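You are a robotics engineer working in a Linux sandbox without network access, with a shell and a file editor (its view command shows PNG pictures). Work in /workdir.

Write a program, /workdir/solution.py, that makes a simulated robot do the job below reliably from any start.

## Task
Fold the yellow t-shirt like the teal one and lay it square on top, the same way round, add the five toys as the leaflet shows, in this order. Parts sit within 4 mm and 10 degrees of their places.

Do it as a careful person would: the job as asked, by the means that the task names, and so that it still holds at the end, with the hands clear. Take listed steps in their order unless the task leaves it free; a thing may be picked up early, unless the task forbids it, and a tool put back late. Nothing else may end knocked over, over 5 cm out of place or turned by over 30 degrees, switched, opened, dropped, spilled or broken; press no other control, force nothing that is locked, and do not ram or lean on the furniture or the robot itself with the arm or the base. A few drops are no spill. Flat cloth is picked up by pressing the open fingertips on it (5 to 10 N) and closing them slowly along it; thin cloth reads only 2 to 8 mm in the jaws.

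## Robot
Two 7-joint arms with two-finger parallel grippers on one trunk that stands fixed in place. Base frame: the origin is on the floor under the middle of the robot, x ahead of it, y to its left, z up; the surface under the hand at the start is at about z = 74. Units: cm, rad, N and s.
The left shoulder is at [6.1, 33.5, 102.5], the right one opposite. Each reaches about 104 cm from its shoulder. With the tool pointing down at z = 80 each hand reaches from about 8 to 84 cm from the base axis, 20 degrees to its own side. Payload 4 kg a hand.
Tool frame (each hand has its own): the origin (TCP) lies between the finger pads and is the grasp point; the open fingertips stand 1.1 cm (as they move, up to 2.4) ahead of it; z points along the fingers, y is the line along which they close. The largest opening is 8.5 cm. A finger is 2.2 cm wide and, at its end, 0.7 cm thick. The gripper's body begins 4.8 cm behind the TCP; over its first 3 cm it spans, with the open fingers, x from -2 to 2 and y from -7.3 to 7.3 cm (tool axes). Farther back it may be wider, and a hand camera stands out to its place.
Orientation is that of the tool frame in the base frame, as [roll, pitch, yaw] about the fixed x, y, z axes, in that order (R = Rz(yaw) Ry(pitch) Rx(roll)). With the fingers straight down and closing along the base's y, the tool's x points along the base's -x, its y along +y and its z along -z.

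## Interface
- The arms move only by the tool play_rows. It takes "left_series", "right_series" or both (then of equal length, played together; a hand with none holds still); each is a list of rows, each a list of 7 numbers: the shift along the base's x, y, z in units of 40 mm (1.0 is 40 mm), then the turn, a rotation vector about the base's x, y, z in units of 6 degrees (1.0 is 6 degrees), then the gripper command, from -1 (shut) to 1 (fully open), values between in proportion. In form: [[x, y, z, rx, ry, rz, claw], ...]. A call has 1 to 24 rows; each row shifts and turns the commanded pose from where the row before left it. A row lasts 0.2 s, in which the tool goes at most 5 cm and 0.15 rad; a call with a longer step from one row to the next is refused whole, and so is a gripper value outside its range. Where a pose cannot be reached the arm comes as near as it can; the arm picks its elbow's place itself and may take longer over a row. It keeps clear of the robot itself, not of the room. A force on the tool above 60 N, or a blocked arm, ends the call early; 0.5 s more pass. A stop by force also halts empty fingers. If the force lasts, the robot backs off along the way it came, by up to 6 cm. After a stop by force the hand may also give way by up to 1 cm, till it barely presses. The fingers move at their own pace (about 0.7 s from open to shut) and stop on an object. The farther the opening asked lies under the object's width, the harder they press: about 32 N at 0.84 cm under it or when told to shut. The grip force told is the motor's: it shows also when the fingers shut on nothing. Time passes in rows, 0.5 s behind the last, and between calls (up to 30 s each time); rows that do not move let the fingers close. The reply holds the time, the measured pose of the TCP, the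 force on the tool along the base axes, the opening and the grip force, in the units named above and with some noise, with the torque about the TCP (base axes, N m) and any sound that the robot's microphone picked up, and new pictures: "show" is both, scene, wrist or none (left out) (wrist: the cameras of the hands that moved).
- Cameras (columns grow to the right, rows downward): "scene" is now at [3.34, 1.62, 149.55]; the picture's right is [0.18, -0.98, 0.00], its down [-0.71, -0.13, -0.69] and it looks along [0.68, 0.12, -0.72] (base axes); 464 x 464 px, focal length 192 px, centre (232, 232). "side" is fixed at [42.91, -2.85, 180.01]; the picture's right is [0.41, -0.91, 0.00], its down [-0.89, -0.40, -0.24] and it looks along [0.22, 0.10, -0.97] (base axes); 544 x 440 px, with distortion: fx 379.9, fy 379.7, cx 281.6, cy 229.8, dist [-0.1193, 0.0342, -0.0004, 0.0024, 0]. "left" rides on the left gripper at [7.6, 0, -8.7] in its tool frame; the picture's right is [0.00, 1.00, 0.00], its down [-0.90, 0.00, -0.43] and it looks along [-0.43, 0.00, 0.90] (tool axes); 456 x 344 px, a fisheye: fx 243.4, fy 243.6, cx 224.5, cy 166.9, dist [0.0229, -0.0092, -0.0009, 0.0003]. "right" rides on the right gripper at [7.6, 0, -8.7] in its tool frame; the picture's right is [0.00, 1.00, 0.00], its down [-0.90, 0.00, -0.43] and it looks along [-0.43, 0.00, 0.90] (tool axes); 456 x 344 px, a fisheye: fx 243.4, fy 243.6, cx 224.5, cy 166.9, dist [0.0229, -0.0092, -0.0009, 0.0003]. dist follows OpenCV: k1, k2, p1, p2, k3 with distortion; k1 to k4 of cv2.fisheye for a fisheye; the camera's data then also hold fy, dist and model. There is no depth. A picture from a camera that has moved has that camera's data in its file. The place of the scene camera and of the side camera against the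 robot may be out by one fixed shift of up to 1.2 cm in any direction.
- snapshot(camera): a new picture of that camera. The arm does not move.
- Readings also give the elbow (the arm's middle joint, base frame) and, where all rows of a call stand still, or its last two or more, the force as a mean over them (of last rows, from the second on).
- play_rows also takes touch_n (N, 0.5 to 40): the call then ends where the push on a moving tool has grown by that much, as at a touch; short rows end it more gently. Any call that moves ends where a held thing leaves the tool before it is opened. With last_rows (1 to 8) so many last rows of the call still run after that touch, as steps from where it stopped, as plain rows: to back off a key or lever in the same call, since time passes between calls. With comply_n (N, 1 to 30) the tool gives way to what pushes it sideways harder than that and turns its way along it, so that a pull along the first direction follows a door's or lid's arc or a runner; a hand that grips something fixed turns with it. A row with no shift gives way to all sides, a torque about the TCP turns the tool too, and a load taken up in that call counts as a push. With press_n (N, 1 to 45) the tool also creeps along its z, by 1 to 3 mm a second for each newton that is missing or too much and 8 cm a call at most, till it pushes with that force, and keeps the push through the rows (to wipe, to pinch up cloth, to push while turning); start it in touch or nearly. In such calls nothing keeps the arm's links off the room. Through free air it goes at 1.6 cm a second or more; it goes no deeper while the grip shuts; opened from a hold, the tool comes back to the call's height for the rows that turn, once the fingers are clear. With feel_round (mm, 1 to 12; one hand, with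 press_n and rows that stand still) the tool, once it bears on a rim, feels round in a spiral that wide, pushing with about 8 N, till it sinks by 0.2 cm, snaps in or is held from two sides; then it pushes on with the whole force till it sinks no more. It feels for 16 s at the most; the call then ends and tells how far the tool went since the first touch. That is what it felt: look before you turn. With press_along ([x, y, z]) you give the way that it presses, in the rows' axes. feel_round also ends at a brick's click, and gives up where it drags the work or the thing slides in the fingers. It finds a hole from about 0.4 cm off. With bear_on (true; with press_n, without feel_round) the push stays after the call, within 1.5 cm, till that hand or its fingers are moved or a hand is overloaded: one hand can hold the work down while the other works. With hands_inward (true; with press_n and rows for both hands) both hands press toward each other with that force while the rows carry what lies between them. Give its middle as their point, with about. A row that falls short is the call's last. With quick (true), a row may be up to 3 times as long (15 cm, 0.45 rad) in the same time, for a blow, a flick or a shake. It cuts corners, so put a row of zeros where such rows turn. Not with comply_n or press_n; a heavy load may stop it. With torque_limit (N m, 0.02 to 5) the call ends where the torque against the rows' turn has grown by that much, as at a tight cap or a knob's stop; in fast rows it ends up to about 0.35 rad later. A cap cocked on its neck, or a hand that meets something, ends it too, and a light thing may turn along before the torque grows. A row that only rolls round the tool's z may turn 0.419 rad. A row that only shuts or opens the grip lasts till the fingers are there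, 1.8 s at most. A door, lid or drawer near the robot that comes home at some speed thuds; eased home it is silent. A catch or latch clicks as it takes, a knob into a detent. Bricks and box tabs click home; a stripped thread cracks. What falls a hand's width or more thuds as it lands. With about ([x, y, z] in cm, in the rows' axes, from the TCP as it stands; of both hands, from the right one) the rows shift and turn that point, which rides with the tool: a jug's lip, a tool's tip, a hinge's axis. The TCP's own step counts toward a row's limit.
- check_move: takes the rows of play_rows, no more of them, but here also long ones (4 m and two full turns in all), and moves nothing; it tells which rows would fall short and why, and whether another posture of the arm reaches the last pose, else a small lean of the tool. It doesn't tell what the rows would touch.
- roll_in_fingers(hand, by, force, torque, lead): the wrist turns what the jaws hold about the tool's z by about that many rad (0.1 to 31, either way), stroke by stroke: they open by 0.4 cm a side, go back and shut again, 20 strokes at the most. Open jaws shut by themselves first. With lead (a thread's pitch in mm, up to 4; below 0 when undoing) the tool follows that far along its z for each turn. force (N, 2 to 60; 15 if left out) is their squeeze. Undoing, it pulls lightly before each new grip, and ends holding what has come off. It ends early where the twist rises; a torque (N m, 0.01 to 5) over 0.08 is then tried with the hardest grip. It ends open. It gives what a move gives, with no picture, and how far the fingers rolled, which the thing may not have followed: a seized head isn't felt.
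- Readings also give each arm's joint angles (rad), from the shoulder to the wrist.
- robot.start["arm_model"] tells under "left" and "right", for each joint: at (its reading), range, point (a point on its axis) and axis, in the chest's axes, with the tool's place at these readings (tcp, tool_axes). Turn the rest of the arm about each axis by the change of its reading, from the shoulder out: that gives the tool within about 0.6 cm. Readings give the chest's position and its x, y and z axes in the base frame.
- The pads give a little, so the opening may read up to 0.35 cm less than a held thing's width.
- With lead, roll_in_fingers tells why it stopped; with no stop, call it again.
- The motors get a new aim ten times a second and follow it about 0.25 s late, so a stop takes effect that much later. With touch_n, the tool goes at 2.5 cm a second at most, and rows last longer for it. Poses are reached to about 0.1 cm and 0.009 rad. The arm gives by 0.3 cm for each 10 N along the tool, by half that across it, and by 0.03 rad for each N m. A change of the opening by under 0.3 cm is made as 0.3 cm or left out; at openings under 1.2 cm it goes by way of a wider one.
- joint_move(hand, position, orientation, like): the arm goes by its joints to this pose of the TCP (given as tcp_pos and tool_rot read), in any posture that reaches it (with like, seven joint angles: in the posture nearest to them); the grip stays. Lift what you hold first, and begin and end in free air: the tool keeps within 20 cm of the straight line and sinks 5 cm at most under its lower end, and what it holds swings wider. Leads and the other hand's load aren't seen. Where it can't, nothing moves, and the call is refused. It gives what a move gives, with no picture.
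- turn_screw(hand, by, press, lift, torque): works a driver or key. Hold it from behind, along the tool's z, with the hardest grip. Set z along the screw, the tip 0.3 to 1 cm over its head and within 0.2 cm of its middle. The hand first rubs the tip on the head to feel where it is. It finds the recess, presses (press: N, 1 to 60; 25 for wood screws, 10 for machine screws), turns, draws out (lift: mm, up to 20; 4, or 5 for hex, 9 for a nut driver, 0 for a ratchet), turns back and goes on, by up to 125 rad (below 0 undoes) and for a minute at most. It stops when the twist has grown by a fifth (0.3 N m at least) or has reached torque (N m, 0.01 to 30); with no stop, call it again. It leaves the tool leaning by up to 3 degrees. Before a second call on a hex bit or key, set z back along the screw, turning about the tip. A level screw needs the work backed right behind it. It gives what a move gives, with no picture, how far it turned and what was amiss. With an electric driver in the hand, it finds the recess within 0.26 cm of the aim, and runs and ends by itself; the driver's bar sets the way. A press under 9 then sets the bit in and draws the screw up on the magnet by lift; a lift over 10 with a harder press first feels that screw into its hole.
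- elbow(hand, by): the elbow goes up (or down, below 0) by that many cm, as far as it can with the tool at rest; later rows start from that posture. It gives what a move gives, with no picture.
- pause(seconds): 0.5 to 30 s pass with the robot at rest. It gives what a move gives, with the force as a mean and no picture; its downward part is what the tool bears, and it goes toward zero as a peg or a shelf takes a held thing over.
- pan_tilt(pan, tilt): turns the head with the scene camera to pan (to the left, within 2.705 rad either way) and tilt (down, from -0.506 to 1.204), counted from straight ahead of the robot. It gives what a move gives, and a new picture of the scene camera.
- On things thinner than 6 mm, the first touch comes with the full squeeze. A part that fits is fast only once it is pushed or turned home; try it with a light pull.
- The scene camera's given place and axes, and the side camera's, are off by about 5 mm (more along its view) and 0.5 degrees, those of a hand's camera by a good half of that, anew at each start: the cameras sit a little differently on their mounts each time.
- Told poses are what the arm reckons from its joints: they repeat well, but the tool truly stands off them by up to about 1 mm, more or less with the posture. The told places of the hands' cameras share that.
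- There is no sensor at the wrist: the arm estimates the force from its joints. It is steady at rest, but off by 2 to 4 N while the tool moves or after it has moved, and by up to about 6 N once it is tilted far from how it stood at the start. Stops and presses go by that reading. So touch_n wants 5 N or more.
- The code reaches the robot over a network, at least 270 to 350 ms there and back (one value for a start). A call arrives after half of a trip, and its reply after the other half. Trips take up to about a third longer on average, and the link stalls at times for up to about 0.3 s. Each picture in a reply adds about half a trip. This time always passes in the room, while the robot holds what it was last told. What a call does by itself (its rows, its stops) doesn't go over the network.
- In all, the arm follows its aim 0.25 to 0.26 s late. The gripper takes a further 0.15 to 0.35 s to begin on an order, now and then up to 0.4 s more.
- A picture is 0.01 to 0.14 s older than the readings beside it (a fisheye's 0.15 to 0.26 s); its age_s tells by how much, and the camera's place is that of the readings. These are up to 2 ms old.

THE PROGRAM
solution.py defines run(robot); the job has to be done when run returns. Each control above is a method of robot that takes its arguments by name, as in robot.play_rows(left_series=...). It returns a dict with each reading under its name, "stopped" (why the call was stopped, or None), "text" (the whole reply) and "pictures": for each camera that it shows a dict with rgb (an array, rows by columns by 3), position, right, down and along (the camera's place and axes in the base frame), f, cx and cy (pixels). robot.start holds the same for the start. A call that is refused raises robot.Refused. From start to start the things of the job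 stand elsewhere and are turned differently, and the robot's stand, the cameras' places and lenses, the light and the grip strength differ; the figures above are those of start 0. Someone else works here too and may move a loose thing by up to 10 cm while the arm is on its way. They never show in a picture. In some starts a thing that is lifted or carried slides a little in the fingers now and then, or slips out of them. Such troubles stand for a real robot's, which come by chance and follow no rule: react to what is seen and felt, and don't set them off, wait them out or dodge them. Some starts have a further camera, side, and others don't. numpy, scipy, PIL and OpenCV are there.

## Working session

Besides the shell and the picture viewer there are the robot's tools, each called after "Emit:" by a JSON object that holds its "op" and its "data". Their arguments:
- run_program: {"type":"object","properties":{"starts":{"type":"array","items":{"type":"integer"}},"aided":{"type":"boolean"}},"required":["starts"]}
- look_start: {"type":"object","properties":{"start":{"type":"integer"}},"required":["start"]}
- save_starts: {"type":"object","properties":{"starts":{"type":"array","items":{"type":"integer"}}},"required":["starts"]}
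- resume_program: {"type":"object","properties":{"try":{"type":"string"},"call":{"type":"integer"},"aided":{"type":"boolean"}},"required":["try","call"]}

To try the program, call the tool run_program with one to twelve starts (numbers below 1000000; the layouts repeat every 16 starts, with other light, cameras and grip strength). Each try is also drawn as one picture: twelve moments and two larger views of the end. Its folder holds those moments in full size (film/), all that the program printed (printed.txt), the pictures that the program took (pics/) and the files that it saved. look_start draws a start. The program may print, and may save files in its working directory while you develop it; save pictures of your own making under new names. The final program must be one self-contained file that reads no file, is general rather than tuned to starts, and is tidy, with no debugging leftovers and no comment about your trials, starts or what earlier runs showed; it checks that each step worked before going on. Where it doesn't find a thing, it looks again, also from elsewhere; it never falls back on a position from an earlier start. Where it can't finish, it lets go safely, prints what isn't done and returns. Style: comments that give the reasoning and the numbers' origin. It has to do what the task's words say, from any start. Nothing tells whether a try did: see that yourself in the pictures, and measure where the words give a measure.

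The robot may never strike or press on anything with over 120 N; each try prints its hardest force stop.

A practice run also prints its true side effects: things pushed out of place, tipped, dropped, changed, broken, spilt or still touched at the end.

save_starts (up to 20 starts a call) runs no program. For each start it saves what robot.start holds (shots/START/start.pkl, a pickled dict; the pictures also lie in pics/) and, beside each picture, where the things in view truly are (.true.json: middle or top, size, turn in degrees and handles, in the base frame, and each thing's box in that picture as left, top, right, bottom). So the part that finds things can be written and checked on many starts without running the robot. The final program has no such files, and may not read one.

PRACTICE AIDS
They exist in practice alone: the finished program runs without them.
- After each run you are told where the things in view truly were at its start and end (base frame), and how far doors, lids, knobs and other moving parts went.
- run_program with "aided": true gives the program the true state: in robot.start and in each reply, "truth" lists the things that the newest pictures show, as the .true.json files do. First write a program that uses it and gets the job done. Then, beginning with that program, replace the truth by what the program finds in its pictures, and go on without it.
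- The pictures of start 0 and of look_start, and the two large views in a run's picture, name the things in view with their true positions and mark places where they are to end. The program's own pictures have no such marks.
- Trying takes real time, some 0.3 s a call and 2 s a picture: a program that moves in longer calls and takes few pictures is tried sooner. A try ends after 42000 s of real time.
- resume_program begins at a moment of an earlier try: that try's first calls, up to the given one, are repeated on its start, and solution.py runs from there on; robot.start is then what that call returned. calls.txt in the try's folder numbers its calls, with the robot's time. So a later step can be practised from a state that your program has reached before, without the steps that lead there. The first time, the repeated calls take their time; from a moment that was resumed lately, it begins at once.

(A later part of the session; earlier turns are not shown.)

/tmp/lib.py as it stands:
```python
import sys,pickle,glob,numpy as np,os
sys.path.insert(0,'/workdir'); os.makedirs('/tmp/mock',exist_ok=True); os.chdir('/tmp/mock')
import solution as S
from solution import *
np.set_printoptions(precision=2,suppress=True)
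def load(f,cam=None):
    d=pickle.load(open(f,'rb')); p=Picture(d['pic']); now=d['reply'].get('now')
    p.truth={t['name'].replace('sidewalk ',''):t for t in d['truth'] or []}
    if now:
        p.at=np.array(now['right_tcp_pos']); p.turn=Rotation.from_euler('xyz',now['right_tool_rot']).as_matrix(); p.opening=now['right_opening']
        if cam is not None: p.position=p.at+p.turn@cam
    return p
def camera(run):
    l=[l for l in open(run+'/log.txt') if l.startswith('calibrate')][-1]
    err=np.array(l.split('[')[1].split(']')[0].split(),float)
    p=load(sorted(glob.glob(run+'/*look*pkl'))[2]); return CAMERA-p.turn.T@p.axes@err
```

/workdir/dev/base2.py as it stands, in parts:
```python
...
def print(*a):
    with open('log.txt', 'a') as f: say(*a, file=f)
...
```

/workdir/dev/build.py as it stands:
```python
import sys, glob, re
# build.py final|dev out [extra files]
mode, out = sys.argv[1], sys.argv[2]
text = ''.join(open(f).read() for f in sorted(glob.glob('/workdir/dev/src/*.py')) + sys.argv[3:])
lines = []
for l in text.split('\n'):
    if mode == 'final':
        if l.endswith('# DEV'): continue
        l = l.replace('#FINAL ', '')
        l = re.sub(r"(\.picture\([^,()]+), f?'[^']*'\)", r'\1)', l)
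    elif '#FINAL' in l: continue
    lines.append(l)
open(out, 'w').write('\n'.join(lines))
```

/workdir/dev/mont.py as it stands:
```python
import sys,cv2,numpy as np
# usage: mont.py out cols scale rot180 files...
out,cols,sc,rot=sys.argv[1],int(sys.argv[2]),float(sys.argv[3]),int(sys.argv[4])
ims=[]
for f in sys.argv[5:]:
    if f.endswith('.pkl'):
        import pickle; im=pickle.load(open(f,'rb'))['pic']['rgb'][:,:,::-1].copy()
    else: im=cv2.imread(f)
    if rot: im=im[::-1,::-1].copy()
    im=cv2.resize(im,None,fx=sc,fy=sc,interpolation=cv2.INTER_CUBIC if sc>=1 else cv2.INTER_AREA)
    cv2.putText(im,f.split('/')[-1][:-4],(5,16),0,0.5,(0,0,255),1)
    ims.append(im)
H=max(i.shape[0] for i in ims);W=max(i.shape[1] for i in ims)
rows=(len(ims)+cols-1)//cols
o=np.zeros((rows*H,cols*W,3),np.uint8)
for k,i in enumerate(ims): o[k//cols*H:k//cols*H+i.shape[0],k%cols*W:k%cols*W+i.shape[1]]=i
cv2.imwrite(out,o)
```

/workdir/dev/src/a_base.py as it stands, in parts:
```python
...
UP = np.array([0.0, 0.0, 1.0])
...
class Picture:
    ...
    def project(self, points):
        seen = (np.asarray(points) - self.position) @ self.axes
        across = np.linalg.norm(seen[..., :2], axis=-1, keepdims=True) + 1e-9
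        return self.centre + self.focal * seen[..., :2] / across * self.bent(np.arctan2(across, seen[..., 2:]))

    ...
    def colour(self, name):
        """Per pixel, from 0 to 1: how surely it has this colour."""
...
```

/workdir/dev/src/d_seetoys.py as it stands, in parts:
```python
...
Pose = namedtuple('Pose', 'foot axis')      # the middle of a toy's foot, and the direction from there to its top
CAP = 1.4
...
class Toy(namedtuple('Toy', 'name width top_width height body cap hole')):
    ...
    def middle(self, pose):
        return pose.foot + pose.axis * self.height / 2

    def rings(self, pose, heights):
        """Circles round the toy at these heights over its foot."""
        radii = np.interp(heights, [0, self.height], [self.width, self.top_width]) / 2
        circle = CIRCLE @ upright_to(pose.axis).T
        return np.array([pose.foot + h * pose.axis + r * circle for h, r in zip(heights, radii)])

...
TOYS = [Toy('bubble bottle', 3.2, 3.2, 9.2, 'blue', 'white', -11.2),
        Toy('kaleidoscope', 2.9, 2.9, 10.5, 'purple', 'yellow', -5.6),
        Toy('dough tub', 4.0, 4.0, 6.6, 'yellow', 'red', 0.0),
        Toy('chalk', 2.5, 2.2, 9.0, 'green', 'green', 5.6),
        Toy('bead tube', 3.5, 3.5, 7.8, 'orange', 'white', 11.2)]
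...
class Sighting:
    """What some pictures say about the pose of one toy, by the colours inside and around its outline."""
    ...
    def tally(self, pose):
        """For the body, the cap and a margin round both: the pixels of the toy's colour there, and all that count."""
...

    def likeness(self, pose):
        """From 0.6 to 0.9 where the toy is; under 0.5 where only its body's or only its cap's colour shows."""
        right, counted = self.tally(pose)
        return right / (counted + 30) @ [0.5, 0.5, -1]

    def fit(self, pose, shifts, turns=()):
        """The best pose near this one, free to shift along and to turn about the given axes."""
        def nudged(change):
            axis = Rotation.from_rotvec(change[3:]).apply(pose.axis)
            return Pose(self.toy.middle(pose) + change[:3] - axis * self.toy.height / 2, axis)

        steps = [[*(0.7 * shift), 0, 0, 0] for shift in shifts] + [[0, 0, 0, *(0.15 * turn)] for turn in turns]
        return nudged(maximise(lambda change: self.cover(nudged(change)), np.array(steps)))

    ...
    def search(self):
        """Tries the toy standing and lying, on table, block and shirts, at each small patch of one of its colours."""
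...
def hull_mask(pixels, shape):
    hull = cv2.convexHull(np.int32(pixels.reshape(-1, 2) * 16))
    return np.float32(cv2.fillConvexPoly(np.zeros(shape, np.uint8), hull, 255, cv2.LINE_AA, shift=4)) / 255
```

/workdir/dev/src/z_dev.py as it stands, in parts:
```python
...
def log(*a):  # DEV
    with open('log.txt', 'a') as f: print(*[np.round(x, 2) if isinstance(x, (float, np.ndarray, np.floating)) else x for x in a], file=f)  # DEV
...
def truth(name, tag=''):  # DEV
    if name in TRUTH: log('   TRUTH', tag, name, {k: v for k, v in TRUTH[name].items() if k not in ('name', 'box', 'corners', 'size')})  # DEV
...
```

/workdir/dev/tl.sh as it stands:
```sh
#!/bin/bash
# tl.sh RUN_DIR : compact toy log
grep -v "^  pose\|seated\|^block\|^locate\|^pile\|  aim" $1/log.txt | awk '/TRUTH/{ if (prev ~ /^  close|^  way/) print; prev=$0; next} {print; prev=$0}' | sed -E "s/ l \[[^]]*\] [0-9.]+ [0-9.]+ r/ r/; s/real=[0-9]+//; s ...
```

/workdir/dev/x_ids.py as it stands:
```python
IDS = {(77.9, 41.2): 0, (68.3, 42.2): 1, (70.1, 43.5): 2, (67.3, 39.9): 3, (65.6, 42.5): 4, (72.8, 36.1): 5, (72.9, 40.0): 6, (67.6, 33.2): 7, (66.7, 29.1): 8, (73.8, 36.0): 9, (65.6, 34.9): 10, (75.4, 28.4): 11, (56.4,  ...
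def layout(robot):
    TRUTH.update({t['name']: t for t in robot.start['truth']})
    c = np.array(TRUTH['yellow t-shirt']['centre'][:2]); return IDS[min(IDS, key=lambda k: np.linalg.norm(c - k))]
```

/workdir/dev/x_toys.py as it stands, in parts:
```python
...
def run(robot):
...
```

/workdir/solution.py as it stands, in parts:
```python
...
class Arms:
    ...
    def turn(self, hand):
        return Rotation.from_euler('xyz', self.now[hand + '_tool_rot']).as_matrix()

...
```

```bash
cd /workdir; python3 - <<'E'
s=open('dev/src/d_seetoys.py').read()
old=s[s.index('    def likeness(self, pose):'):s.index('    def fit(self, pose, shifts')]
new='''    def likeness(self, pose):
        """From 0.6 to 0.9 where the toy is; near 0 where only its body's or only its cap's colour shows."""
        right, counted = self.tally(pose)
        body, cap, margin = right / (counted + 30)
        return np.sqrt(body * cap) - margin

'''
s=s.replace(old,new)
open('dev/src/d_seetoys.py','w').write(s)
E
python3 dev/build.py dev solution.py dev/x_ids.py dev/x_toys.py
cat > /tmp/t2.py <<'E'
exec(open('/tmp/lib.py').read())
import re,time
from multiprocessing import Pool
def one(run):
    out=[]; cam=camera(run); fs=sorted(glob.glob(run+'/s*pkl')); tags=[f.split('_')[-2] for f in fs]
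    seen=set()
    for i in range(len(fs)-2):
        if tags[i:i+3]!=['look']*3: continue
        ps=[load(f,cam) for f in fs[i:i+3]]
        hs=[np.degrees(np.arctan2(*(p.turn@[1,0,0])[1::-1])) for p in ps]
        if not (abs(hs[0]-65)<8 and abs(hs[1]+80)<8): continue
        T={}; [T.update(p.truth) for p in ps]
        for toy in TOYS:
            t=T.get(toy.name)
            if t is None: continue
            mid=np.array(t['centre']); key=(toy.name,tuple(mid))
            if key in seen or (t['tilt']<5 and t['foot_top_z'][0]>74.2): continue
            seen.add(key)
            s=Sighting(toy,ps); p=s.search()
            out.append((run[-11:],os.path.basename(fs[i])[:4],toy.name,t['tilt'],None if p is None else (round(np.linalg.norm(toy.middle(p)-mid),2),round(np.degrees(np.arccos(p.axis[2]))),round(s.likeness(p),2))))
    return out
with Pool(2) as P: R=sum(P.map(one,sorted(glob.glob('/workdir/runs/016_start*'))),[])
print(len(R),'lying',sum(r[3]>20 for r in R))
for r in R:
    if r[4] is None or r[4][0]>0.5 or abs(r[4][1]-r[3])>8 or r[4][2]<0.6: print(r)
E
time python3 /tmp/t2.py
```

```text
115 lying 26
('/016_start0', 's029', 'dough tub', 60, (np.float64(0.5), 70, np.float64(0.74)))
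('016_start15', 's002', 'dough tub', 0, (np.float64(0.21), 0, np.float64(0.56)))
('/016_start4', 's044', 'dough tub', 90, (np.float64(0.37), 104, np.float64(0.77)))
('/016_start5', 's010', 'bubble bottle', 90, (np.float64(0.06), 90, np.float64(0.59)))
('/016_start6', 's010', 'bubble bottle', 90, None)
('/016_start9', 's010', 'bubble bottle', 90, None)
real	1m5.255s
user	1m48.040s
sys	0m0.470s
```

```bash
cd /workdir; python3 dev/mont.py /tmp/a.png 4 1 0 runs/016_start6/s01[0-3]_*.pkl runs/016_start9/s01[0-3]_*.pkl; for s in 6 9 4 8 12; do echo == $s; dev/tl.sh runs/016_start$s 120 | grep -v "TRUTH\|body end\|grip\|way\|calib" | cut -c1-110; done | head -150
```

```text
== 6
  close bubble bottle [ 69.46 -32.27  78.6 ] [0. 0. 1.] 0.72
  grasp [ 69.46 -32.27  81.7 ] [180. -15.   0.] 0.0
  SABOTAGE topple
  close bubble bottle [ 74.79 -33.05  75.6 ] [-1.   -0.01  0.  ] 0.54
  grasp [ 74.12 -33.05  76.87] [ 180.    12.  -179.6] 0.28
  stand 0.18 0.22 [ 74.01 -33.2   87.81] [ 69.04 -34.05  87.81] [ 69.04 -34.05  80.38] [-180.    -78.08  -29.9
  stood t=188.7  r [ 68.9 -34.   86.3] 3.07 11.8
  travel by joints ['right hand out of reach, approached as far as the arm can: row 16 (row 16: joint 7 at its
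  close bubble bottle [ 73.31 -40.07  75.6 ] [ 0.52 -0.85  0.  ] 0.76
  grasp [ 73.66 -40.64  76.87] [180.    12.   -58.63] 0.46
  stand 0.13 0.14 [ 73.48 -40.32  84.79] [ 72.04 -35.23  84.79] [ 72.04 -35.23  79.9 ] [-180.    -79.15   30.0
  stood t=256.5  r [ 72.  -35.2  82.5] 3.14 11.1
  close bubble bottle [ 73.09 -34.53  78.6 ] [0. 0. 1.] 0.75
  grasp [ 73.09 -34.53  81.7 ] [180. -15.   0.] 0.0
  in 0.19 t=306.6  r [ 48.8 -22.7  82.2] 3.14 13.3
  close kaleidoscope [ 54.01 -35.95  79.25] [0. 0. 1.] 0.83
  grasp [ 54.01 -35.95  83.  ] [180. -15.   0.] 0.0
  SABOTAGE topple
  travel by joints ['right hand out of reach, approached as far as the arm can: row 16 (row 16: joint 7 at its
  close kaleidoscope [ 49.59 -44.66  75.45] [-0.22  0.98  0.  ] 0.87
  grasp [ 48.69 -40.7   76.87] [180.    12.   102.81] 0.29
  stand 0.1 0.13 [ 48.58 -40.77  84.26] [ 52.03 -41.91  84.26] [ 52.03 -41.91  84.26] [-180.    -77.8    90.01
  stood t=430.1  r [ 52.2 -41.8  83.3] 2.84 17.9
  close kaleidoscope [ 52.31 -40.49  79.25] [0. 0. 1.] 0.81
  grasp [ 52.31 -40.49  83.  ] [180. -15.   0.] 0.0
  in 0.20 t=476.0  r [ 54.4 -22.7  83.4] 2.87 17.7
  close dough tub [ 45.64 -32.38  77.3 ] [0. 0. 1.] 0.77
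  grasp [ 45.64 -32.38  79.9 ] [180. -15.   0.] 0.0
  SABOTAGE topple
  close dough tub [ 52.13 -38.71  76.  ] [-0.68 -0.73  0.  ] 0.8
  grasp [ 50.51 -40.45  76.69] [-180.    -40.     47.07] 0.49
  stand 0.09 0.12 [ 50.57 -40.37  84.72] [ 52.65 -40.31  84.72] [ 52.65 -40.31  80.58] [180.    50.01  29.97]
  stood t=581.3  r [ 52.6 -40.3  79.6] 3.96 18.6
  close dough tub [ 51.95 -40.68  77.3 ] [0. 0. 1.] 0.8
  grasp [ 51.95 -40.68  79.9 ] [180. -15.   0.] 0.0
  in 0.17 t=632.6  r [ 60.1 -22.7  80.2] 3.99 18.3
  close chalk [ 61.63 -29.98  78.5 ] [0. 0. 1.] 0.9
  grasp [ 61.63 -29.98  81.5 ] [180. -15.   0.] 0.0
  SABOTAGE topple
  close chalk [ 51.93 -38.87  75.25] [ 0.68 -0.73  0.  ] 0.86
  grasp [ 54.21 -41.32  76.86] [180.    12.   -47.13] 0.27
  stand 0.09 0.13 [ 54.17 -41.31  86.81] [ 54.2  -39.23  86.81] [ 54.2  -39.23  82.81] [180.   -77.91 -60.03]
  stood t=736.4  r [ 54.2 -39.2  83.1] 2.44 18.3
  travel by joints ['right hand out of reach, approached as far as the arm can: row 17 (row 17: joint 7 at its
  close chalk [ 57.32 -45.77  75.25] [-0.14  0.99  0.  ] 0.87
  grasp [ 56.85 -42.47  76.86] [180.    12.    98.21] 0.27
  stand 0.09 0.12 [ 56.8  -42.47  86.85] [ 58.03 -42.12  86.85] [ 58.03 -42.12  82.85] [180.   -78.03  89.97]
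  stood t=805.1  r [ 58.  -42.1  81.9] 2.31 17.9
  close chalk [ 58.08 -40.56  78.5 ] [0. 0. 1.] 0.87
  grasp [ 58.08 -40.56  81.5 ] [180. -15.   0.] 0.0
  in 0.19 t=851.2  r [ 65.7 -22.6  81.9] 2.38 17.6
  close bead tube [ 66.71 -40.86  77.9 ] [0. 0. 1.] 0.7
  grasp [ 66.71 -40.86  80.3 ] [180. -15.   0.] 0.0
  SABOTAGE topple
  travel by joints ['right hand out of reach, approached as far as the arm can: row 16 (row 16: joint 7 at its
  close bead tube [ 60.01 -37.56  75.75] [-0.79  0.61  0.  ] 0.86
  grasp [ 57.93 -35.94  76.87] [180.    12.   142.15] 0.26
  stand 0.09 0.12 [ 57.87 -35.79  85.68] [ 58.04 -35.94  85.68] [ 58.04 -35.94  81.68] [180.   -78.2   89.97]
  stood t=971.3  r [ 58.  -36.   80.6] 3.46 18.0
  close bead tube [ 57.73 -34.59  77.9 ] [0. 0. 1.] 0.71
  grasp [ 57.73 -34.59  80.3 ] [180. -15.   0.] 0.0
  in 0.17 t=1016.3  r [ 71.3 -22.7  80.8] 3.43 18.1
DONE t=1035.3  r [ 55.1 -22.6  91.8] 8.51 0.1
== 9
  close bubble bottle [ 50.06 -30.34  78.6 ] [0. 0. 1.] 0.72
  grasp [ 50.06 -30.34  81.7 ] [180. -15.   0.] 0.0
  SABOTAGE topple
  close bubble bottle [ 67.82 -30.84  75.6 ] [-1.    0.08  0.  ] 0.66
  grasp [ 64.46 -30.59  76.87] [180.    12.   175.69] 1.39
  close bubble bottle [ 67.84 -30.83  75.6 ] [-1.    0.06  0.  ] 0.67
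  grasp [ 64.48 -30.64  76.87] [-180.     12.    176.68] 1.36
  stand 0.15 0.23 [ 64.46 -30.65  89.99] [ 66.39 -36.07  89.99] [ 66.39 -36.07  82.99] [180.   -77.8   60.06]
  stood t=224.6  r [ 66.4 -36.1  81.9] 3.12 13.8
  close bubble bottle [ 67.23 -34.9   78.6 ] [0. 0. 1.] 0.75
  grasp [ 67.23 -34.9   81.7 ] [180. -15.   0.] 0.0
  in 0.19 t=274.6  r [ 48.9 -22.9  82. ] 3.12 14.4
  close kaleidoscope [ 59.15 -33.42  79.25] [0. 0. 1.] 0.83
  grasp [ 59.15 -33.42  83.  ] [180. -15.   0.] 0.0
  SABOTAGE topple
  close kaleidoscope [ 57.37 -37.17  75.45] [-0.2   0.98  0.  ] 0.85
  grasp [ 56.57 -33.2   76.87] [180.    12.   101.32] 0.26
  stand 0.1 0.13 [ 56.59 -33.26  88.24] [ 58.08 -36.34  88.24] [ 58.08 -36.34  84.24] [180.   -77.8   90.07]
  stood t=387.1  r [ 58.  -36.3  83.2] 2.89 17.8
  close kaleidoscope [ 57.98 -34.78  79.25] [0. 0. 1.] 0.84
  grasp [ 57.98 -34.78  83.  ] [180. -15.   0.] 0.0
  in 0.21 t=434.1  r [ 54.6 -22.8  83.4] 2.89 17.6
  close dough tub [ 64.93 -41.59  77.3 ] [0. 0. 1.] 0.75
  grasp [ 64.93 -41.59  79.9 ] [180. -15.   0.] 0.0
  SABOTAGE topple
  travel by joints ['right hand out of reach, approached as far as the arm can: row 16 (row 16: joint 7 at its
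  close dough tub [ 74.78 -29.91  76.  ] [-0.09  1.    0.  ] 0.81
  grasp [ 74.6  -28.03  76.88] [-180.     12.     95.26] 0.57
  stand 0.15 0.41 [ 74.56 -28.12  84.94] [ 63.67 -35.58  84.94] [ 63.67 -35.58  80.11] [-180.    -77.91   60.2
  stood t=560.4  r [ 63.6 -35.5  79.2] 3.95 17.0
  close dough tub [ 64.1  -34.62  77.3 ] [0. 0. 1.] 0.73
  grasp [ 64.1  -34.62  79.9 ] [180. -15.   0.] 0.0
  in 0.18 t=608.7  r [ 60.2 -22.8  80.3] 3.95 18.2
  close chalk [ 72.22 -37.74  78.5 ] [0. 0. 1.] 0.8
  grasp [ 72.22 -37.74  81.5 ] [180. -15.   0.] 0.0
  SABOTAGE topple
  close chalk [ 72.48 -35.2   75.25] [-0.74  0.67  0.  ] 0.82
  grasp [ 70.01 -32.94  76.86] [180.    12.   137.58] 0.27
  stand 0.12 0.13 [ 70.03 -33.1   86.72] [ 69.38 -36.11  86.72] [ 69.38 -36.11  82.72] [180.   -78.2   60.24]
  stood t=720.8  r [ 69.4 -36.1  81.8] 2.32 18.6
  close chalk [ 70.37 -34.75  78.5 ] [0. 0. 1.] 0.8
  grasp [ 70.37 -34.75  81.5 ] [180. -15.   0.] 0.0
  in 0.19 t=769.2  r [ 65.8 -22.7  81.9] 2.36 17.7
  close bead tube [ 79.35 -43.64  77.9 ] [0. 0. 1.] 0.66
  grasp [ 79.35 -43.64  80.3 ] [180. -15. -15.] 0.43
  SABOTAGE topple
  travel by joints ['right hand out of reach, approached as far as the arm can: row 16 (row 16: joint 7 at its
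  close bead tube [ 53.76 -44.46  75.75] [-0.21  0.98  0.  ] 0.85
  grasp [ 53.2  -41.88  76.87] [180.    12.   102.28] 0.26
  stand 0.08 0.12 [ 53.22 -41.95  85.47] [ 52.18 -42.04  85.47] [ 52.18 -42.04  81.47] [-180.    -78.37   90.2
  stood t=895.6  r [ 52.1 -42.1  80.4] 3.5 17.2
  close bead tube [ 52.17 -40.93  77.9 ] [0. 0. 1.] 0.67
  grasp [ 52.17 -40.93  80.3 ] [180. -15.   0.] 0.0
  in 0.23 t=943.9  r [ 71.4 -22.8  80.8] 3.5 17.2
DONE t=964.0  r [ 55.2 -22.8  91.9] 8.47 0.2
== 4
  close bubble bottle [ 55.84 -39.59  78.6 ] [0. 0. 1.] 0.76
  grasp [ 55.84 -39.59  81.7 ] [180. -15.   0.] 0.0
  SABOTAGE topple
  close bubble bottle [ 59.99 -33.87  75.6 ] [-0.88 -0.48  0.  ] 0.53
  grasp [ 56.79 -35.63  76.78] [ 180.     25.   -151.29] 0.46
  stand 0.11 0.13 [ 56.73 -35.54  87.26] [ 53.16 -34.55  87.26] [ 53.16 -34.55  83.26] [180.   -64.79 -89.78]
  stood t=146.3  r [ 53.2 -34.5  82. ] 3.14 7.5
  travel by joints ['right hand out of reach, approached as far as the arm can: row 16 (row 16: joint 7 at its
  close bubble bottle [ 53.19 -35.66  78.6 ] [0. 0. 1.] 0.8
  grasp [ 53.19 -35.66  81.7 ] [180. -15.   0.] 0.0
  in 0.17 t=212.2  r [ 43.9 -17.7  82.2] 3.14 7.3
  close kaleidoscope [ 64.17 -25.53  79.25] [0. 0. 1.] 0.86
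  grasp [ 64.17 -25.53  83.  ] [180. -15.   0.] 0.0
  SABOTAGE topple
  close kaleidoscope [ 62.06 -39.27  75.45] [-0.95  0.31  0.  ] 0.86
  grasp [ 61.72 -39.15  76.76] [180.   -25.   -17.78] 0.48
  stand 0.22 0.06 [ 61.78 -39.14  80.74] [ 60.87 -36.38  80.74] [ 60.87 -36.38  80.56] [-180.     64.79 -150.0
  stood t=319.1  r [ 60.8 -36.4  79.6] 2.85 19.2
  travel by joints ['right hand out of reach, approached as far as the arm can: row 1 (row 1: joint 7 at its e
  close kaleidoscope [ 61.95 -35.72  79.25] [0. 0. 1.] 0.84
  grasp [ 61.95 -35.72  83.  ] [180. -15.   0.] 0.0
  in 0.18 t=384.9  r [ 49.6 -17.7  83.4] 2.88 19.0
  close dough tub [ 46.08 -35.18  77.3 ] [0. 0. 1.] 0.76
  grasp [ 46.08 -35.18  79.9 ] [180. -15.   0.] 0.0
  SABOTAGE topple
  close dough tub [ 54.59 -35.84  76.  ] [-0.4  -0.92  0.  ] 0.8
  grasp [ 53.64 -38.02  76.69] [-180.    -40.     66.56] 0.49
  stand 0.13 0.13 [ 53.61 -37.98  84.69] [ 50.72 -36.07  84.69] [ 50.72 -36.07  80.65] [180.    49.89 -29.83]
  stood t=493.1  r [ 50.8 -36.1  79.5] 3.97 19.4
```

View /tmp/a.png

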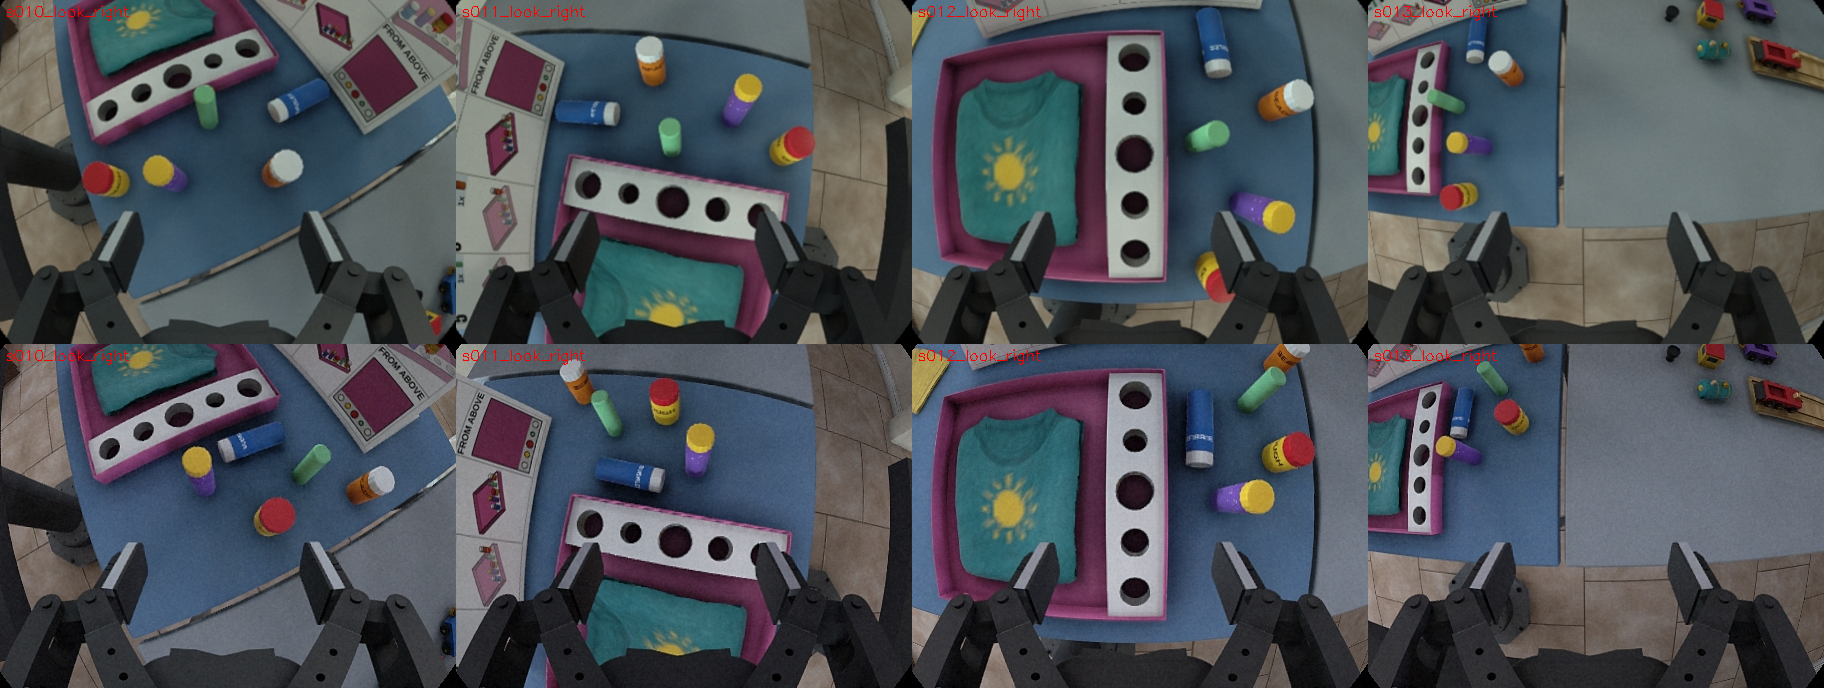

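```bash
cd /workdir; grep -B3 -A1 "^188.7\|^736.4\|^256.5" runs/016_start6/joints.txt | cut -c1-230; grep -A14 "stood t=188.7" runs/016_start6/log.txt | grep TRUTH | cut -c1-170;  grep -B8 "stood t=188.7" runs/016_start6/log.txt | cut -c1-170; grep -h "stopped" runs/016_start*/log.txt | cut -c1-110 | sed -E 's/row [0-9]+/row N/' | sort | uniq -c; for s in 8 12; do echo == $s; dev/tl.sh runs/016_start$s 120 | grep  "  in \|stood\|  stand\|set down\|SABO" | cut -c1-100; done
```

```text
179.0 3 r [74.0, -33.2, 76.8] [0.44, 1.22, 1.09, 1.18, -1.18, 1.12, -2.5] [42.0, -17.0, 116.0] [0.2, -0.8, 0.5] 
185.3 24 r [69.6, -33.9, 87.8] [1.14, 1.44, 1.3, 1.86, -0.32, 0.03, -1.47] [24.0, 4.0, 107.0] [-0.1, -1.4, -1.7] 
186.8 3 r [68.9, -34.1, 87.8] [1.14, 1.54, 1.28, 2.05, -0.22, -0.38, -1.37] [24.0, 5.0, 103.0] [-1.1, -1.0, -0.1] 
188.7 19 r [68.9, -34.0, 86.3] [1.14, 1.56, 1.26, 2.04, -0.24, -0.38, -1.37] [24.0, 5.0, 102.0] [-0.9, -0.6, 1.4] stopped in row 5 (right hand): the force on the tool changed by as much as was asked; the commanded pose now lies on
190.5 3 r [68.9, -34.0, 86.4] [1.14, 1.57, 1.27, 2.04, -0.25, -0.38, -1.37] [24.0, 5.0, 102.0] [-1.5, 0.2, 1.6] 
--
246.3 1 r [73.5, -40.3, 76.8] [-0.14, 1.31, 0.18, 0.47, -0.32, 1.51, -0.75] [46.0, -39.0, 113.0] [-0.6, -2.0, 0.8] 
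248.8 3 r [73.5, -40.3, 76.8] [-0.14, 1.31, 0.18, 0.47, -0.32, 1.51, -0.75] [46.0, -39.0, 113.0] [-0.6, -1.9, 0.7] 
254.3 20 r [72.0, -35.3, 84.8] [-1.08, 1.57, -1.13, 1.83, 0.84, -0.34, 0.77] [25.0, -71.0, 103.0] [-0.7, 1.5, -0.2] 
256.5 14 r [72.0, -35.2, 82.5] [-1.08, 1.63, -1.12, 1.81, 0.89, -0.34, 0.78] [25.0, -71.0, 100.0] [-0.5, 0.6, 1.4] stopped in row 7 (right hand): the force on the tool changed by as much as was asked; the commanded pose now lies o
258.4 3 r [72.0, -35.2, 82.5] [-1.08, 1.63, -1.12, 1.81, 0.89, -0.34, 0.78] [25.0, -70.0, 101.0] [-0.4, 0.0, 1.1] 
--
726.7 1 r [54.2, -41.3, 76.9] [0.38, 1.27, 1.34, 1.52, -1.2, 1.57, 0.25] [44.0, -19.0, 114.0] [0.3, -0.7, 0.6] 
729.0 3 r [54.2, -41.3, 76.9] [0.38, 1.27, 1.34, 1.52, -1.2, 1.57, 0.25] [44.0, -19.0, 114.0] [0.4, -0.7, 0.7] 
733.5 17 r [54.2, -39.1, 86.8] [1.38, 2.08, 1.78, 2.07, -1.23, 0.77, -0.66] [14.0, 3.0, 81.0] [-1.8, -1.8, -0.4] 
736.4 13 r [54.2, -39.2, 83.1] [1.4, 1.97, 1.54, 2.03, -1.05, 0.57, -0.91] [13.0, 5.0, 86.0] [-2.1, -2.6, 1.0] stopped in row 10 (right hand): the force on the tool changed by as much as was asked; the commanded pose now lies on t
738.2 3 r [54.2, -39.2, 83.1] [1.4, 1.97, 1.54, 2.03, -1.05, 0.57, -0.91] [14.0, 5.0, 86.0] [-1.6, -2.2, 0.6] 
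   TRUTH  bubble bottle {'centre': [73.1, -40.4, 75.6], 'yaw': -146.0, 'tilt': 90, 'foot_top_z': [73.5, 77.7]}
   TRUTH  kaleidoscope {'centre': [54.0, -36.0, 79.2], 'yaw': 122.0, 'tilt': 0, 'foot_top_z': [74.0, 84.5]}
   TRUTH  dough tub {'centre': [45.6, -32.4, 77.3], 'yaw': -59.0, 'tilt': 0, 'foot_top_z': [74.0, 80.6]}
   TRUTH  sidewalk chalk {'centre': [61.5, -30.1, 78.5], 'yaw': -133.0, 'tilt': 0, 'foot_top_z': [74.0, 83.0]}
   TRUTH  bead tube {'centre': [66.4, -40.9, 77.9], 'yaw': -54.0, 'tilt': 0, 'foot_top_z': [74.0, 81.8]}
   TRUTH  bubble bottle {'centre': [73.1, -40.4, 75.6], 'yaw': -146.0, 'tilt': 90, 'foot_top_z': [73.5, 77.7]}
  pose bead tube [ 66.4  -40.78  77.9 ] [0. 0. 1.] 0.77
   TRUTH  bead tube {'centre': [66.4, -40.9, 77.9], 'yaw': -54.0, 'tilt': 0, 'foot_top_z': [74.0, 81.8]}
  close bubble bottle [ 74.79 -33.05  75.6 ] [-1.   -0.01  0.  ] 0.54
   TRUTH  bubble bottle {'centre': [74.6, -33.0, 75.6], 'yaw': -86.0, 'tilt': 90, 'foot_top_z': [73.4, 77.7]}
  grasp [ 74.12 -33.05  76.87] [ 180.    12.  -179.6] 0.28
  grip t=179.0 real=525 l [ 54.1  29.2 101.7] 8.51 0.1 r [ 74.  -33.2  76.8] 3.07 11.1
  stand 0.18 0.22 [ 74.01 -33.2   87.81] [ 69.04 -34.05  87.81] [ 69.04 -34.05  80.38] [-180.    -78.08  -29.9 ]
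  stopped stopped in row 5 (right hand): the force on the tool changed by as much as was asked; the commanded pose now lies on the row's line, as far along as the tool go
  stood t=188.7 real=561 l [ 54.1  29.2 101.7] 8.51 0.0 r [ 68.9 -34.   86.3] 3.07 11.8
     55   stopped stopped in row N (right hand): the force on the tool changed by as much as was asked; the commanded
     38   stopped stopped in row N (right hand): the force on the tool changed by as much as was asked; the commanded 
      1   stopped stopped in row N (right hand): the held thing left the tool; the commanded pose is now the measured
== 8
  SABOTAGE topple
  stand 0.1 0.13 [ 50.99 -42.38  87.22] [ 52.08 -44.64  87.22] [ 52.08 -44.64  83.22] [180.    64.9 
  stood t=152.7  r [ 52.  -44.6  82.1] 3.07 19.0
  in 0.20 t=203.0  r [ 48.9 -27.8  82.1] 3.07 19.8
  SABOTAGE topple
  stand 0.11 0.13 [ 56.73 -47.65  88.19] [ 55.01 -44.17  88.19] [ 55.01 -44.17  84.19] [-180.    -78
  stood t=310.0  r [ 55.  -44.2  83.2] 2.87 19.4
  in 0.20 t=373.2  r [ 54.6 -27.9  83.4] 2.87 23.4
  SABOTAGE topple
  stand 0.1 0.01 [ 50.17 -44.28  81.02] [ 52.57 -44.84  81.02] [ 52.57 -44.84  80.1 ] [-180.    -78.
  stood t=485.1  r [ 52.5 -44.8  79. ] 3.97 22.9
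  in 0.20 t=546.5  r [ 60.1 -27.8  80.3] 4.0 23.3
  SABOTAGE topple
  stand 0.09 0.12 [ 59.27 -40.31  86.9 ] [ 59.73 -40.55  86.9 ] [ 59.73 -40.55  82.9 ] [-180.    -77
  stood t=665.6  r [ 59.8 -40.6  82.3] 2.32 17.9
  in 0.18 t=711.3  r [ 65.7 -27.7  81.9] 2.35 20.0
  SABOTAGE topple
  stand 0.09 0.12 [ 51.18 -47.01  85.6 ] [ 51.44 -44.62  85.6 ] [ 51.44 -44.62  81.6 ] [180.   -78.2
  stood t=817.1  r [ 51.3 -44.8  80.6] 3.48 22.9
  in 0.24 t=884.3  r [ 71.3 -27.8  80.8] 3.48 23.5
== 12
  SABOTAGE miss
  in 2.72 t=90.6  r [ 38.7 -17.4  84.7] 3.12 11.3
  in 2.67 t=95.6  r [ 38.6 -17.1  84.7] 3.12 11.8
  in 2.53 t=100.8  r [ 38.5 -17.8  84.5] 3.12 12.1
  in 2.60 t=105.8  r [ 38.9 -17.3  84.6] 3.12 12.2
  in 2.45 t=111.0  r [ 38.2 -17.6  84.5] 3.12 11.3
  in 2.57 t=115.8  r [ 38.3 -17.3  84.6] 3.12 11.8
  in 2.24 t=121.0  r [ 38.9 -17.7  84.2] 3.12 11.9
  stand 0.17 0.15 [ 46.06 -17.73  88.2 ] [ 51.04 -31.13  88.2 ] [ 51.04 -31.13  82.98] [-180.    -77
  stood t=174.8  r [ 51.  -31.2  82.2] 3.12 10.0
  in 0.19 t=226.1  r [ 38.7 -17.8  82.1] 3.12 11.9
  SABOTAGE miss
  in 2.78 t=273.9  r [ 44.2 -17.4  86. ] 2.88 20.0
  in 2.76 t=278.8  r [ 44.2 -17.   86. ] 2.88 20.0
  in 0.16 t=285.2  r [ 44.1 -17.7  83.4] 2.88 19.4
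  SABOTAGE miss
  in 2.74 t=333.2  r [ 49.7 -17.4  82.8] 3.95 20.0
  in 2.74 t=338.1  r [ 49.7 -17.   82.8] 3.95 20.1
  in 0.15 t=344.3  r [ 49.7 -17.6  80.3] 3.95 19.8
  SABOTAGE miss
  in 2.76 t=391.9  r [ 55.3 -17.4  84.5] 2.35 19.6
  in 2.74 t=396.7  r [ 55.3 -17.   84.4] 2.35 19.7
  in 2.67 t=402.0  r [ 55.3 -17.6  84.4] 2.35 19.3
  in 2.73 t=407.1  r [ 55.6 -17.2  84.4] 2.35 20.5
  in 2.68 t=412.2  r [ 54.9 -17.5  84.4] 2.35 20.0
  in 2.73 t=417.2  r [ 55.  -17.1  84.4] 2.35 19.4
  in 2.50 t=422.5  r [ 55.6 -17.6  84.2] 2.35 19.6
  set down t=431.2  r [ 60.  -24.7  81.5] 2.35 20.1
  in 0.20 t=479.6  r [ 55.6 -17.7  81.9] 2.35 19.4
  SABOTAGE far
  in 2.78 t=525.8  r [ 61.2 -18.9  83.3] 3.45 19.9
  in 2.79 t=530.7  r [ 61.1 -18.5  83.3] 3.45 19.9
  in 2.77 t=535.9  r [ 61.2 -19.2  83.3] 3.45 20.2
  in 2.76 t=541.0  r [ 61.4 -18.7  83.3] 3.45 20.2
  in 2.76 t=546.1  r [ 60.8 -19.2  83.3] 3.45 20.3
  in 2.72 t=551.0  r [ 60.8 -18.7  83.3] 3.45 20.1
  in 2.70 t=555.9  r [ 61.4 -19.1  83.2] 3.45 19.6
  set down t=564.1  r [ 59.9 -24.7  80.3] 3.45 20.4
  in 0.19 t=612.6  r [ 61.2 -17.8  80.8] 3.48 20.0
```

```bash
cd /workdir; cat > /tmp/t3.py <<'E'
exec(open('/tmp/lib.py').read())
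rows=[]
for run in sorted(glob.glob('/workdir/runs/016_start*')):
    cam=camera(run); fs=sorted(glob.glob(run+'/s*pkl')); tags=[f.split('_')[-2] for f in fs]
    for i in range(len(fs)-1):
        if tags[i:i+2]==['held','held'] and tags[i-1]=='hover':
            a,b=load(fs[i],cam),load(fs[i+1],cam)
            toy=min(TOYS,key=lambda t: np.linalg.norm(np.array(a.truth.get(t.name,{'centre':[0,0,0]})['centre'])-a.at))
            rel=[(np.array(p.truth[toy.name]['centre'])-p.at)@p.turn for p in (a,b)]
            ax=UP@a.turn; held=Pose(rel[0]-ax*toy.height/2,ax)
            pose=Pose(a.at+a.turn@held.foot,UP)
            pix=a.project(toy.rings(pose,[toy.height-CAP,toy.height]))
            win=hull_mask(pix,a.rgb.shape[:2])
            m=[p.colour(toy.cap)*win for p in (a,b)]
            win2=cv2.dilate(win,np.ones((21,21))); m2=[p.colour(toy.cap)*win2 for p in (a,b)]
            iou=lambda m: np.minimum(*m).sum()/np.maximum(*m).sum()
            rows.append((toy.name,round(iou(m),3),round(iou(m2),3),round(m[0].sum()/win.sum(),2),(rel[1]-rel[0]).round(2),round(b.opening-a.opening,2),fs[i][14:30]))
for r in sorted(rows,key=lambda r:r[:2]): 
    if r[1]<0.97 or r[2]<0.93 or np.abs(r[4]).max()>0.15: print(*r)
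print(len(rows))
E
python3 /tmp/t3.py; grep -h "changed by" runs/016_start{0,1,3,4,8,12}/joints.txt | awk -F'[][]' '{print $8}' | awk -F, '{print $3}' | sort -n | tr '\n' ' '
```

```text
bead tube 0.609 0.611 0.21 [-0.    0.04 -0.02] 0.0 016_start10/s037
bead tube 0.689 0.654 0.3 [0.06 0.1  0.02] 0.0 016_start12/s074
bead tube 0.724 0.705 0.63 [0.05 0.01 0.04] 0.0 016_start0/s052_
bead tube 0.767 0.737 0.34 [ 0.06  0.05 -0.03] 0.0 016_start3/s037_
bead tube 0.772 0.777 0.78 [-0.01 -0.03  0.03] 0.0 016_start8/s087_
bead tube 0.789 0.789 0.3 [-0.01  0.   -0.06] 0.0 016_start6/s103_
bead tube 0.812 0.812 0.37 [ 0.01 -0.01  0.  ] 0.0 016_start4/s087_
bead tube 0.827 0.712 0.46 [-0.01  0.01 -0.  ] 0.0 016_start12/s088
bead tube 0.936 0.932 0.46 [-0.1  -0.01  0.02] 0.0 016_start9/s096_
bead tube 0.947 0.933 0.48 [-0.01 -0.07 -0.01] 0.0 016_start15/s037
bead tube 0.96 0.901 0.44 [ 0.02 -0.   -0.03] 0.0 016_start14/s037
bead tube 0.969 0.933 0.48 [-0.03  0.02 -0.02] 0.0 016_start1/s037_
bubble bottle 0.353 0.351 0.16 [-0.02  0.01 -0.05] 0.0 016_start6/s030_
bubble bottle 0.416 0.403 0.19 [-0.08 -0.02 -0.05] 0.0 016_start5/s019_
bubble bottle 0.809 0.766 0.5 [-0.06  0.05 -0.05] 0.0 016_start0/s009_
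bubble bottle 0.834 0.768 0.43 [ 0.05  0.06 -0.05] 0.0 016_start9/s028_
bubble bottle 0.849 0.794 0.33 [-0.03  0.01 -0.04] 0.0 016_start10/s009
bubble bottle 0.851 0.795 0.67 [0.07 0.02 0.03] 0.0 016_start8/s019_
bubble bottle 0.864 0.822 0.52 [-0.01  0.03  0.04] 0.0 016_start12/s009
bubble bottle 0.881 0.835 0.42 [ 0.02  0.03 -0.06] 0.0 016_start14/s009
bubble bottle 0.897 0.853 0.43 [ 0.01 -0.    0.  ] 0.0 016_start1/s009_
bubble bottle 0.906 0.806 0.35 [ 0.06 -0.03 -0.  ] 0.0 016_start4/s019_
bubble bottle 0.91 0.744 0.39 [-0.01  0.   -0.04] 0.0 016_start3/s009_
bubble bottle 0.942 0.86 0.44 [-0.04 -0.04 -0.02] 0.0 016_start12/s028
bubble bottle 0.968 0.904 0.49 [0.01 0.06 0.01] 0.0 016_start15/s009
chalk 0.801 0.787 0.68 [-0.03 -0.02  0.  ] 0.0 016_start3/s030_
chalk 0.838 0.838 0.69 [ 0.06  0.   -0.02] 0.0 016_start9/s079_
chalk 0.929 0.901 0.86 [ 0.04 -0.02 -0.02] 0.0 016_start15/s030
chalk 0.957 0.934 0.83 [ 0.02 -0.07  0.  ] 0.0 016_start12/s053
chalk 0.967 0.942 0.89 [0.   0.01 0.  ] 0.0 016_start14/s030
chalk 0.968 0.947 0.79 [-0.02 -0.02 -0.07] 0.0 016_start4/s070_
dough tub 0.601 0.589 0.83 [-1.48 -0.01  0.64] -0.2 016_start0/s023_
dough tub 0.842 0.83 0.74 [-0.04  0.01 -0.08] 0.0 016_start10/s023
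dough tub 0.865 0.865 0.73 [-0.02  0.05 -0.05] 0.0 016_start14/s023
dough tub 0.923 0.923 0.82 [ 0.    0.03 -0.02] 0.0 016_start6/s064_
dough tub 0.954 0.953 0.79 [ 0.02  0.08 -0.05] 0.0 016_start12/s044
dough tub 0.965 0.962 0.81 [ 0.02 -0.03 -0.02] 0.0 016_start8/s053_
kaleidoscope 0.961 0.957 0.84 [ 0.01 -0.07  0.01] 0.0 016_start14/s016
60
 -3.5  -3.2  -1.2  -1.0  -0.3  -0.3  -0.2  -0.2  -0.1  0.1  0.2  0.2  0.3  0.4  0.5  0.6  0.7  0.8  0.9  1.1  1.1  1.4  1.5  1.5  1.5  1.5  1.6  1.6  1.6  1.6  1.6  2.0  2.3  2.5  2.8  2.9  2.9  2.9  3.0  3.0  3.1  3.1  3.2  3.2  3.3  3.3  3.5  3.6  3.6  3.7  3.7  3.8  4.0  4.0  4.2  4.3  4.7  4.7  5.2  5.4 
```

```bash
cd /workdir; dev/tl.sh runs/015_start1 150 | grep -v TRUTH | sed -n '7,22p'; cat > /tmp/t3.py <<'E'
exec(open('/tmp/lib.py').read())
rows=[]
def edges(p,s):
    g=cv2.GaussianBlur(np.log(p.rgb+0.05),(0,0),s)
    return np.stack(np.gradient(g,axis=(0,1)),-1)
def cor(a,b,w): 
    a=a[w>0.5].ravel(); b=b[w>0.5].ravel(); return a@b/np.sqrt((a@a)*(b@b))
for run in sorted(glob.glob('/workdir/runs/016_start*')):
    cam=camera(run); fs=sorted(glob.glob(run+'/s*pkl')); tags=[f.split('_')[-2] for f in fs]
    for i in range(len(fs)-1):
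        if tags[i:i+2]==['held','held'] and tags[i-1]=='hover':
            a,b=load(fs[i],cam),load(fs[i+1],cam)
            toy=min(TOYS,key=lambda t: np.linalg.norm(np.array(a.truth.get(t.name,{'centre':[0,0,0]})['centre'])-a.at))
            rel=[(np.array(p.truth[toy.name]['centre'])-p.at)@p.turn for p in (a,b)]
            ax=UP@a.turn; held=Pose(rel[0]-ax*toy.height/2,ax)
            pose=Pose(a.at+a.turn@held.foot,UP)
            pix=a.project(toy.rings(pose,[0,toy.height]))
            win=hull_mask(pix,a.rgb.shape[:2])
            ea,eb=edges(a,1.5),edges(b,1.5)
            r=[cor(ea,eb,win),cor(ea[...,0],eb[...,0],win),cor(ea[...,0],eb[...,0],cv2.dilate(win,np.ones((9,1))))]
            sh=[cor(ea[...,0],np.roll(eb[...,0],k,0),cv2.dilate(win,np.ones((9,1)))) for k in range(-12,13)]
            rows.append((toy.name,*np.round(r,2),np.argmax(sh)-12,np.round([sh[12-4],sh[12+4]],2),(rel[1]-rel[0]).round(2),round(b.opening-a.opening,2),fs[i][14:30]))
for t in TOYS:
    R=[r for r in rows if r[0]==t.name]
    for r in sorted(R,key=lambda r:r[3])[:3]: print(*r)
    print('   shifts',[int(r[4]) for r in R])
E
python3 /tmp/t3.py
```

```text
  close kaleidoscope [ 56.55 -28.28  79.25] [0. 0. 1.] 0.84
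  grasp [ 56.55 -28.28  83.  ] [180. -15.   0.] 0.0
  grip t=102.2  r [ 56.6 -28.3  82.9] 2.88 16.1
  way 0.05 [ 56.55 -28.34  88.11] [ 53.16 -24.76  88.11] [ 49.56 -17.76  88.11]
  in 3.62 t=107.4  r [ 49.5 -17.8  86.7] 2.73 15.7
  in 3.42 t=126.1  r [ 49.9 -18.4  86.5] 2.75 16.3
  in 3.25 t=144.9  r [ 49.5 -17.9  86.4] 2.75 16.4
  way 0.03 [ 49.49 -18.    91.6 ] [ 50.16 -24.76  91.6 ] [ 51.16 -27.76  91.6 ]
  stood t=152.6  r [ 51.2 -27.8  86.4] 2.75 16.5
  close kaleidoscope [ 51.19 -27.93  79.25] [0. 0. 1.] 0.83
  grasp [ 51.19 -27.93  83.  ] [180. -15.   0.] 0.0
  grip t=181.4  r [ 51.2 -28.1  83.1] 2.88 15.6
  way 0.05 [ 51.23 -28.07  88.29] [ 48.18 -19.53  88.29] [ 48.17 -12.51  88.29]
  in 0.17 t=187.8  r [ 48.2 -12.4  83.5] 2.88 16.4
  close dough tub [ 56.03 -39.93  77.3 ] [0. 0. 1.] 0.8
  grasp [ 56.03 -39.93  79.9 ] [180. -15.   0.] 0.0
bubble bottle 0.92 0.86 0.85 0 [0.26 0.27] [ 0.02  0.03 -0.06] 0.0 016_start14/s009
bubble bottle 0.93 0.9 0.88 0 [0.24 0.26] [ 0.06 -0.03 -0.  ] 0.0 016_start4/s019_
bubble bottle 0.95 0.93 0.92 0 [0.3  0.31] [-0.01  0.   -0.04] 0.0 016_start3/s009_
   shifts [0, 0, 0, 0, 0, 0, 0, 0, 0, 0, 0, 0, 0]
kaleidoscope 0.9 0.85 0.82 0 [0.42 0.49] [ 0.01 -0.07  0.01] 0.0 016_start14/s016
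kaleidoscope 0.93 0.87 0.83 0 [0.4  0.49] [0.   0.06 0.06] 0.0 016_start3/s016_
kaleidoscope 0.96 0.94 0.91 0 [0.46 0.45] [ 0.06 -0.01 -0.02] 0.0 016_start15/s016
   shifts [0, 0, 0, 0, 0, 0, 0, 0, 0, 0, 0]
dough tub 0.1 0.15 0.13 -7 [0.32 0.02] [-1.48 -0.01  0.64] -0.2 016_start0/s023_
dough tub 0.88 0.86 0.85 0 [0.31 0.42] [-0.02  0.05 -0.05] 0.0 016_start14/s023
dough tub 0.88 0.87 0.87 0 [0.3  0.29] [-0.04  0.01 -0.08] 0.0 016_start10/s023
   shifts [-7, 0, 0, 0, 0, 0, 0, 0, 0, 0, 0, 0]
chalk 0.75 0.67 0.53 -1 [0.25 0.16] [ 0.04 -0.02 -0.02] 0.0 016_start15/s030
chalk 0.83 0.71 0.64 1 [0.09 0.43] [-0.08  0.02 -0.05] 0.0 016_start12/s067
chalk 0.85 0.75 0.72 0 [0.26 0.46] [-0.03 -0.02  0.  ] 0.0 016_start3/s030_
   shifts [0, 0, 0, 0, 1, 0, -1, 0, 0, 0, 0, 0]
bead tube 0.92 0.85 0.84 0 [0.31 0.43] [-0.01  0.01 -0.  ] 0.0 016_start12/s088
bead tube 0.96 0.92 0.92 0 [0.45 0.47] [-0.03  0.02 -0.02] 0.0 016_start1/s037_
bead tube 0.97 0.95 0.94 0 [0.39 0.49] [-0.    0.04 -0.02] 0.0 016_start10/s037
   shifts [0, 0, 0, 0, 0, 0, 0, 0, 0, 0, 0, 0]
```

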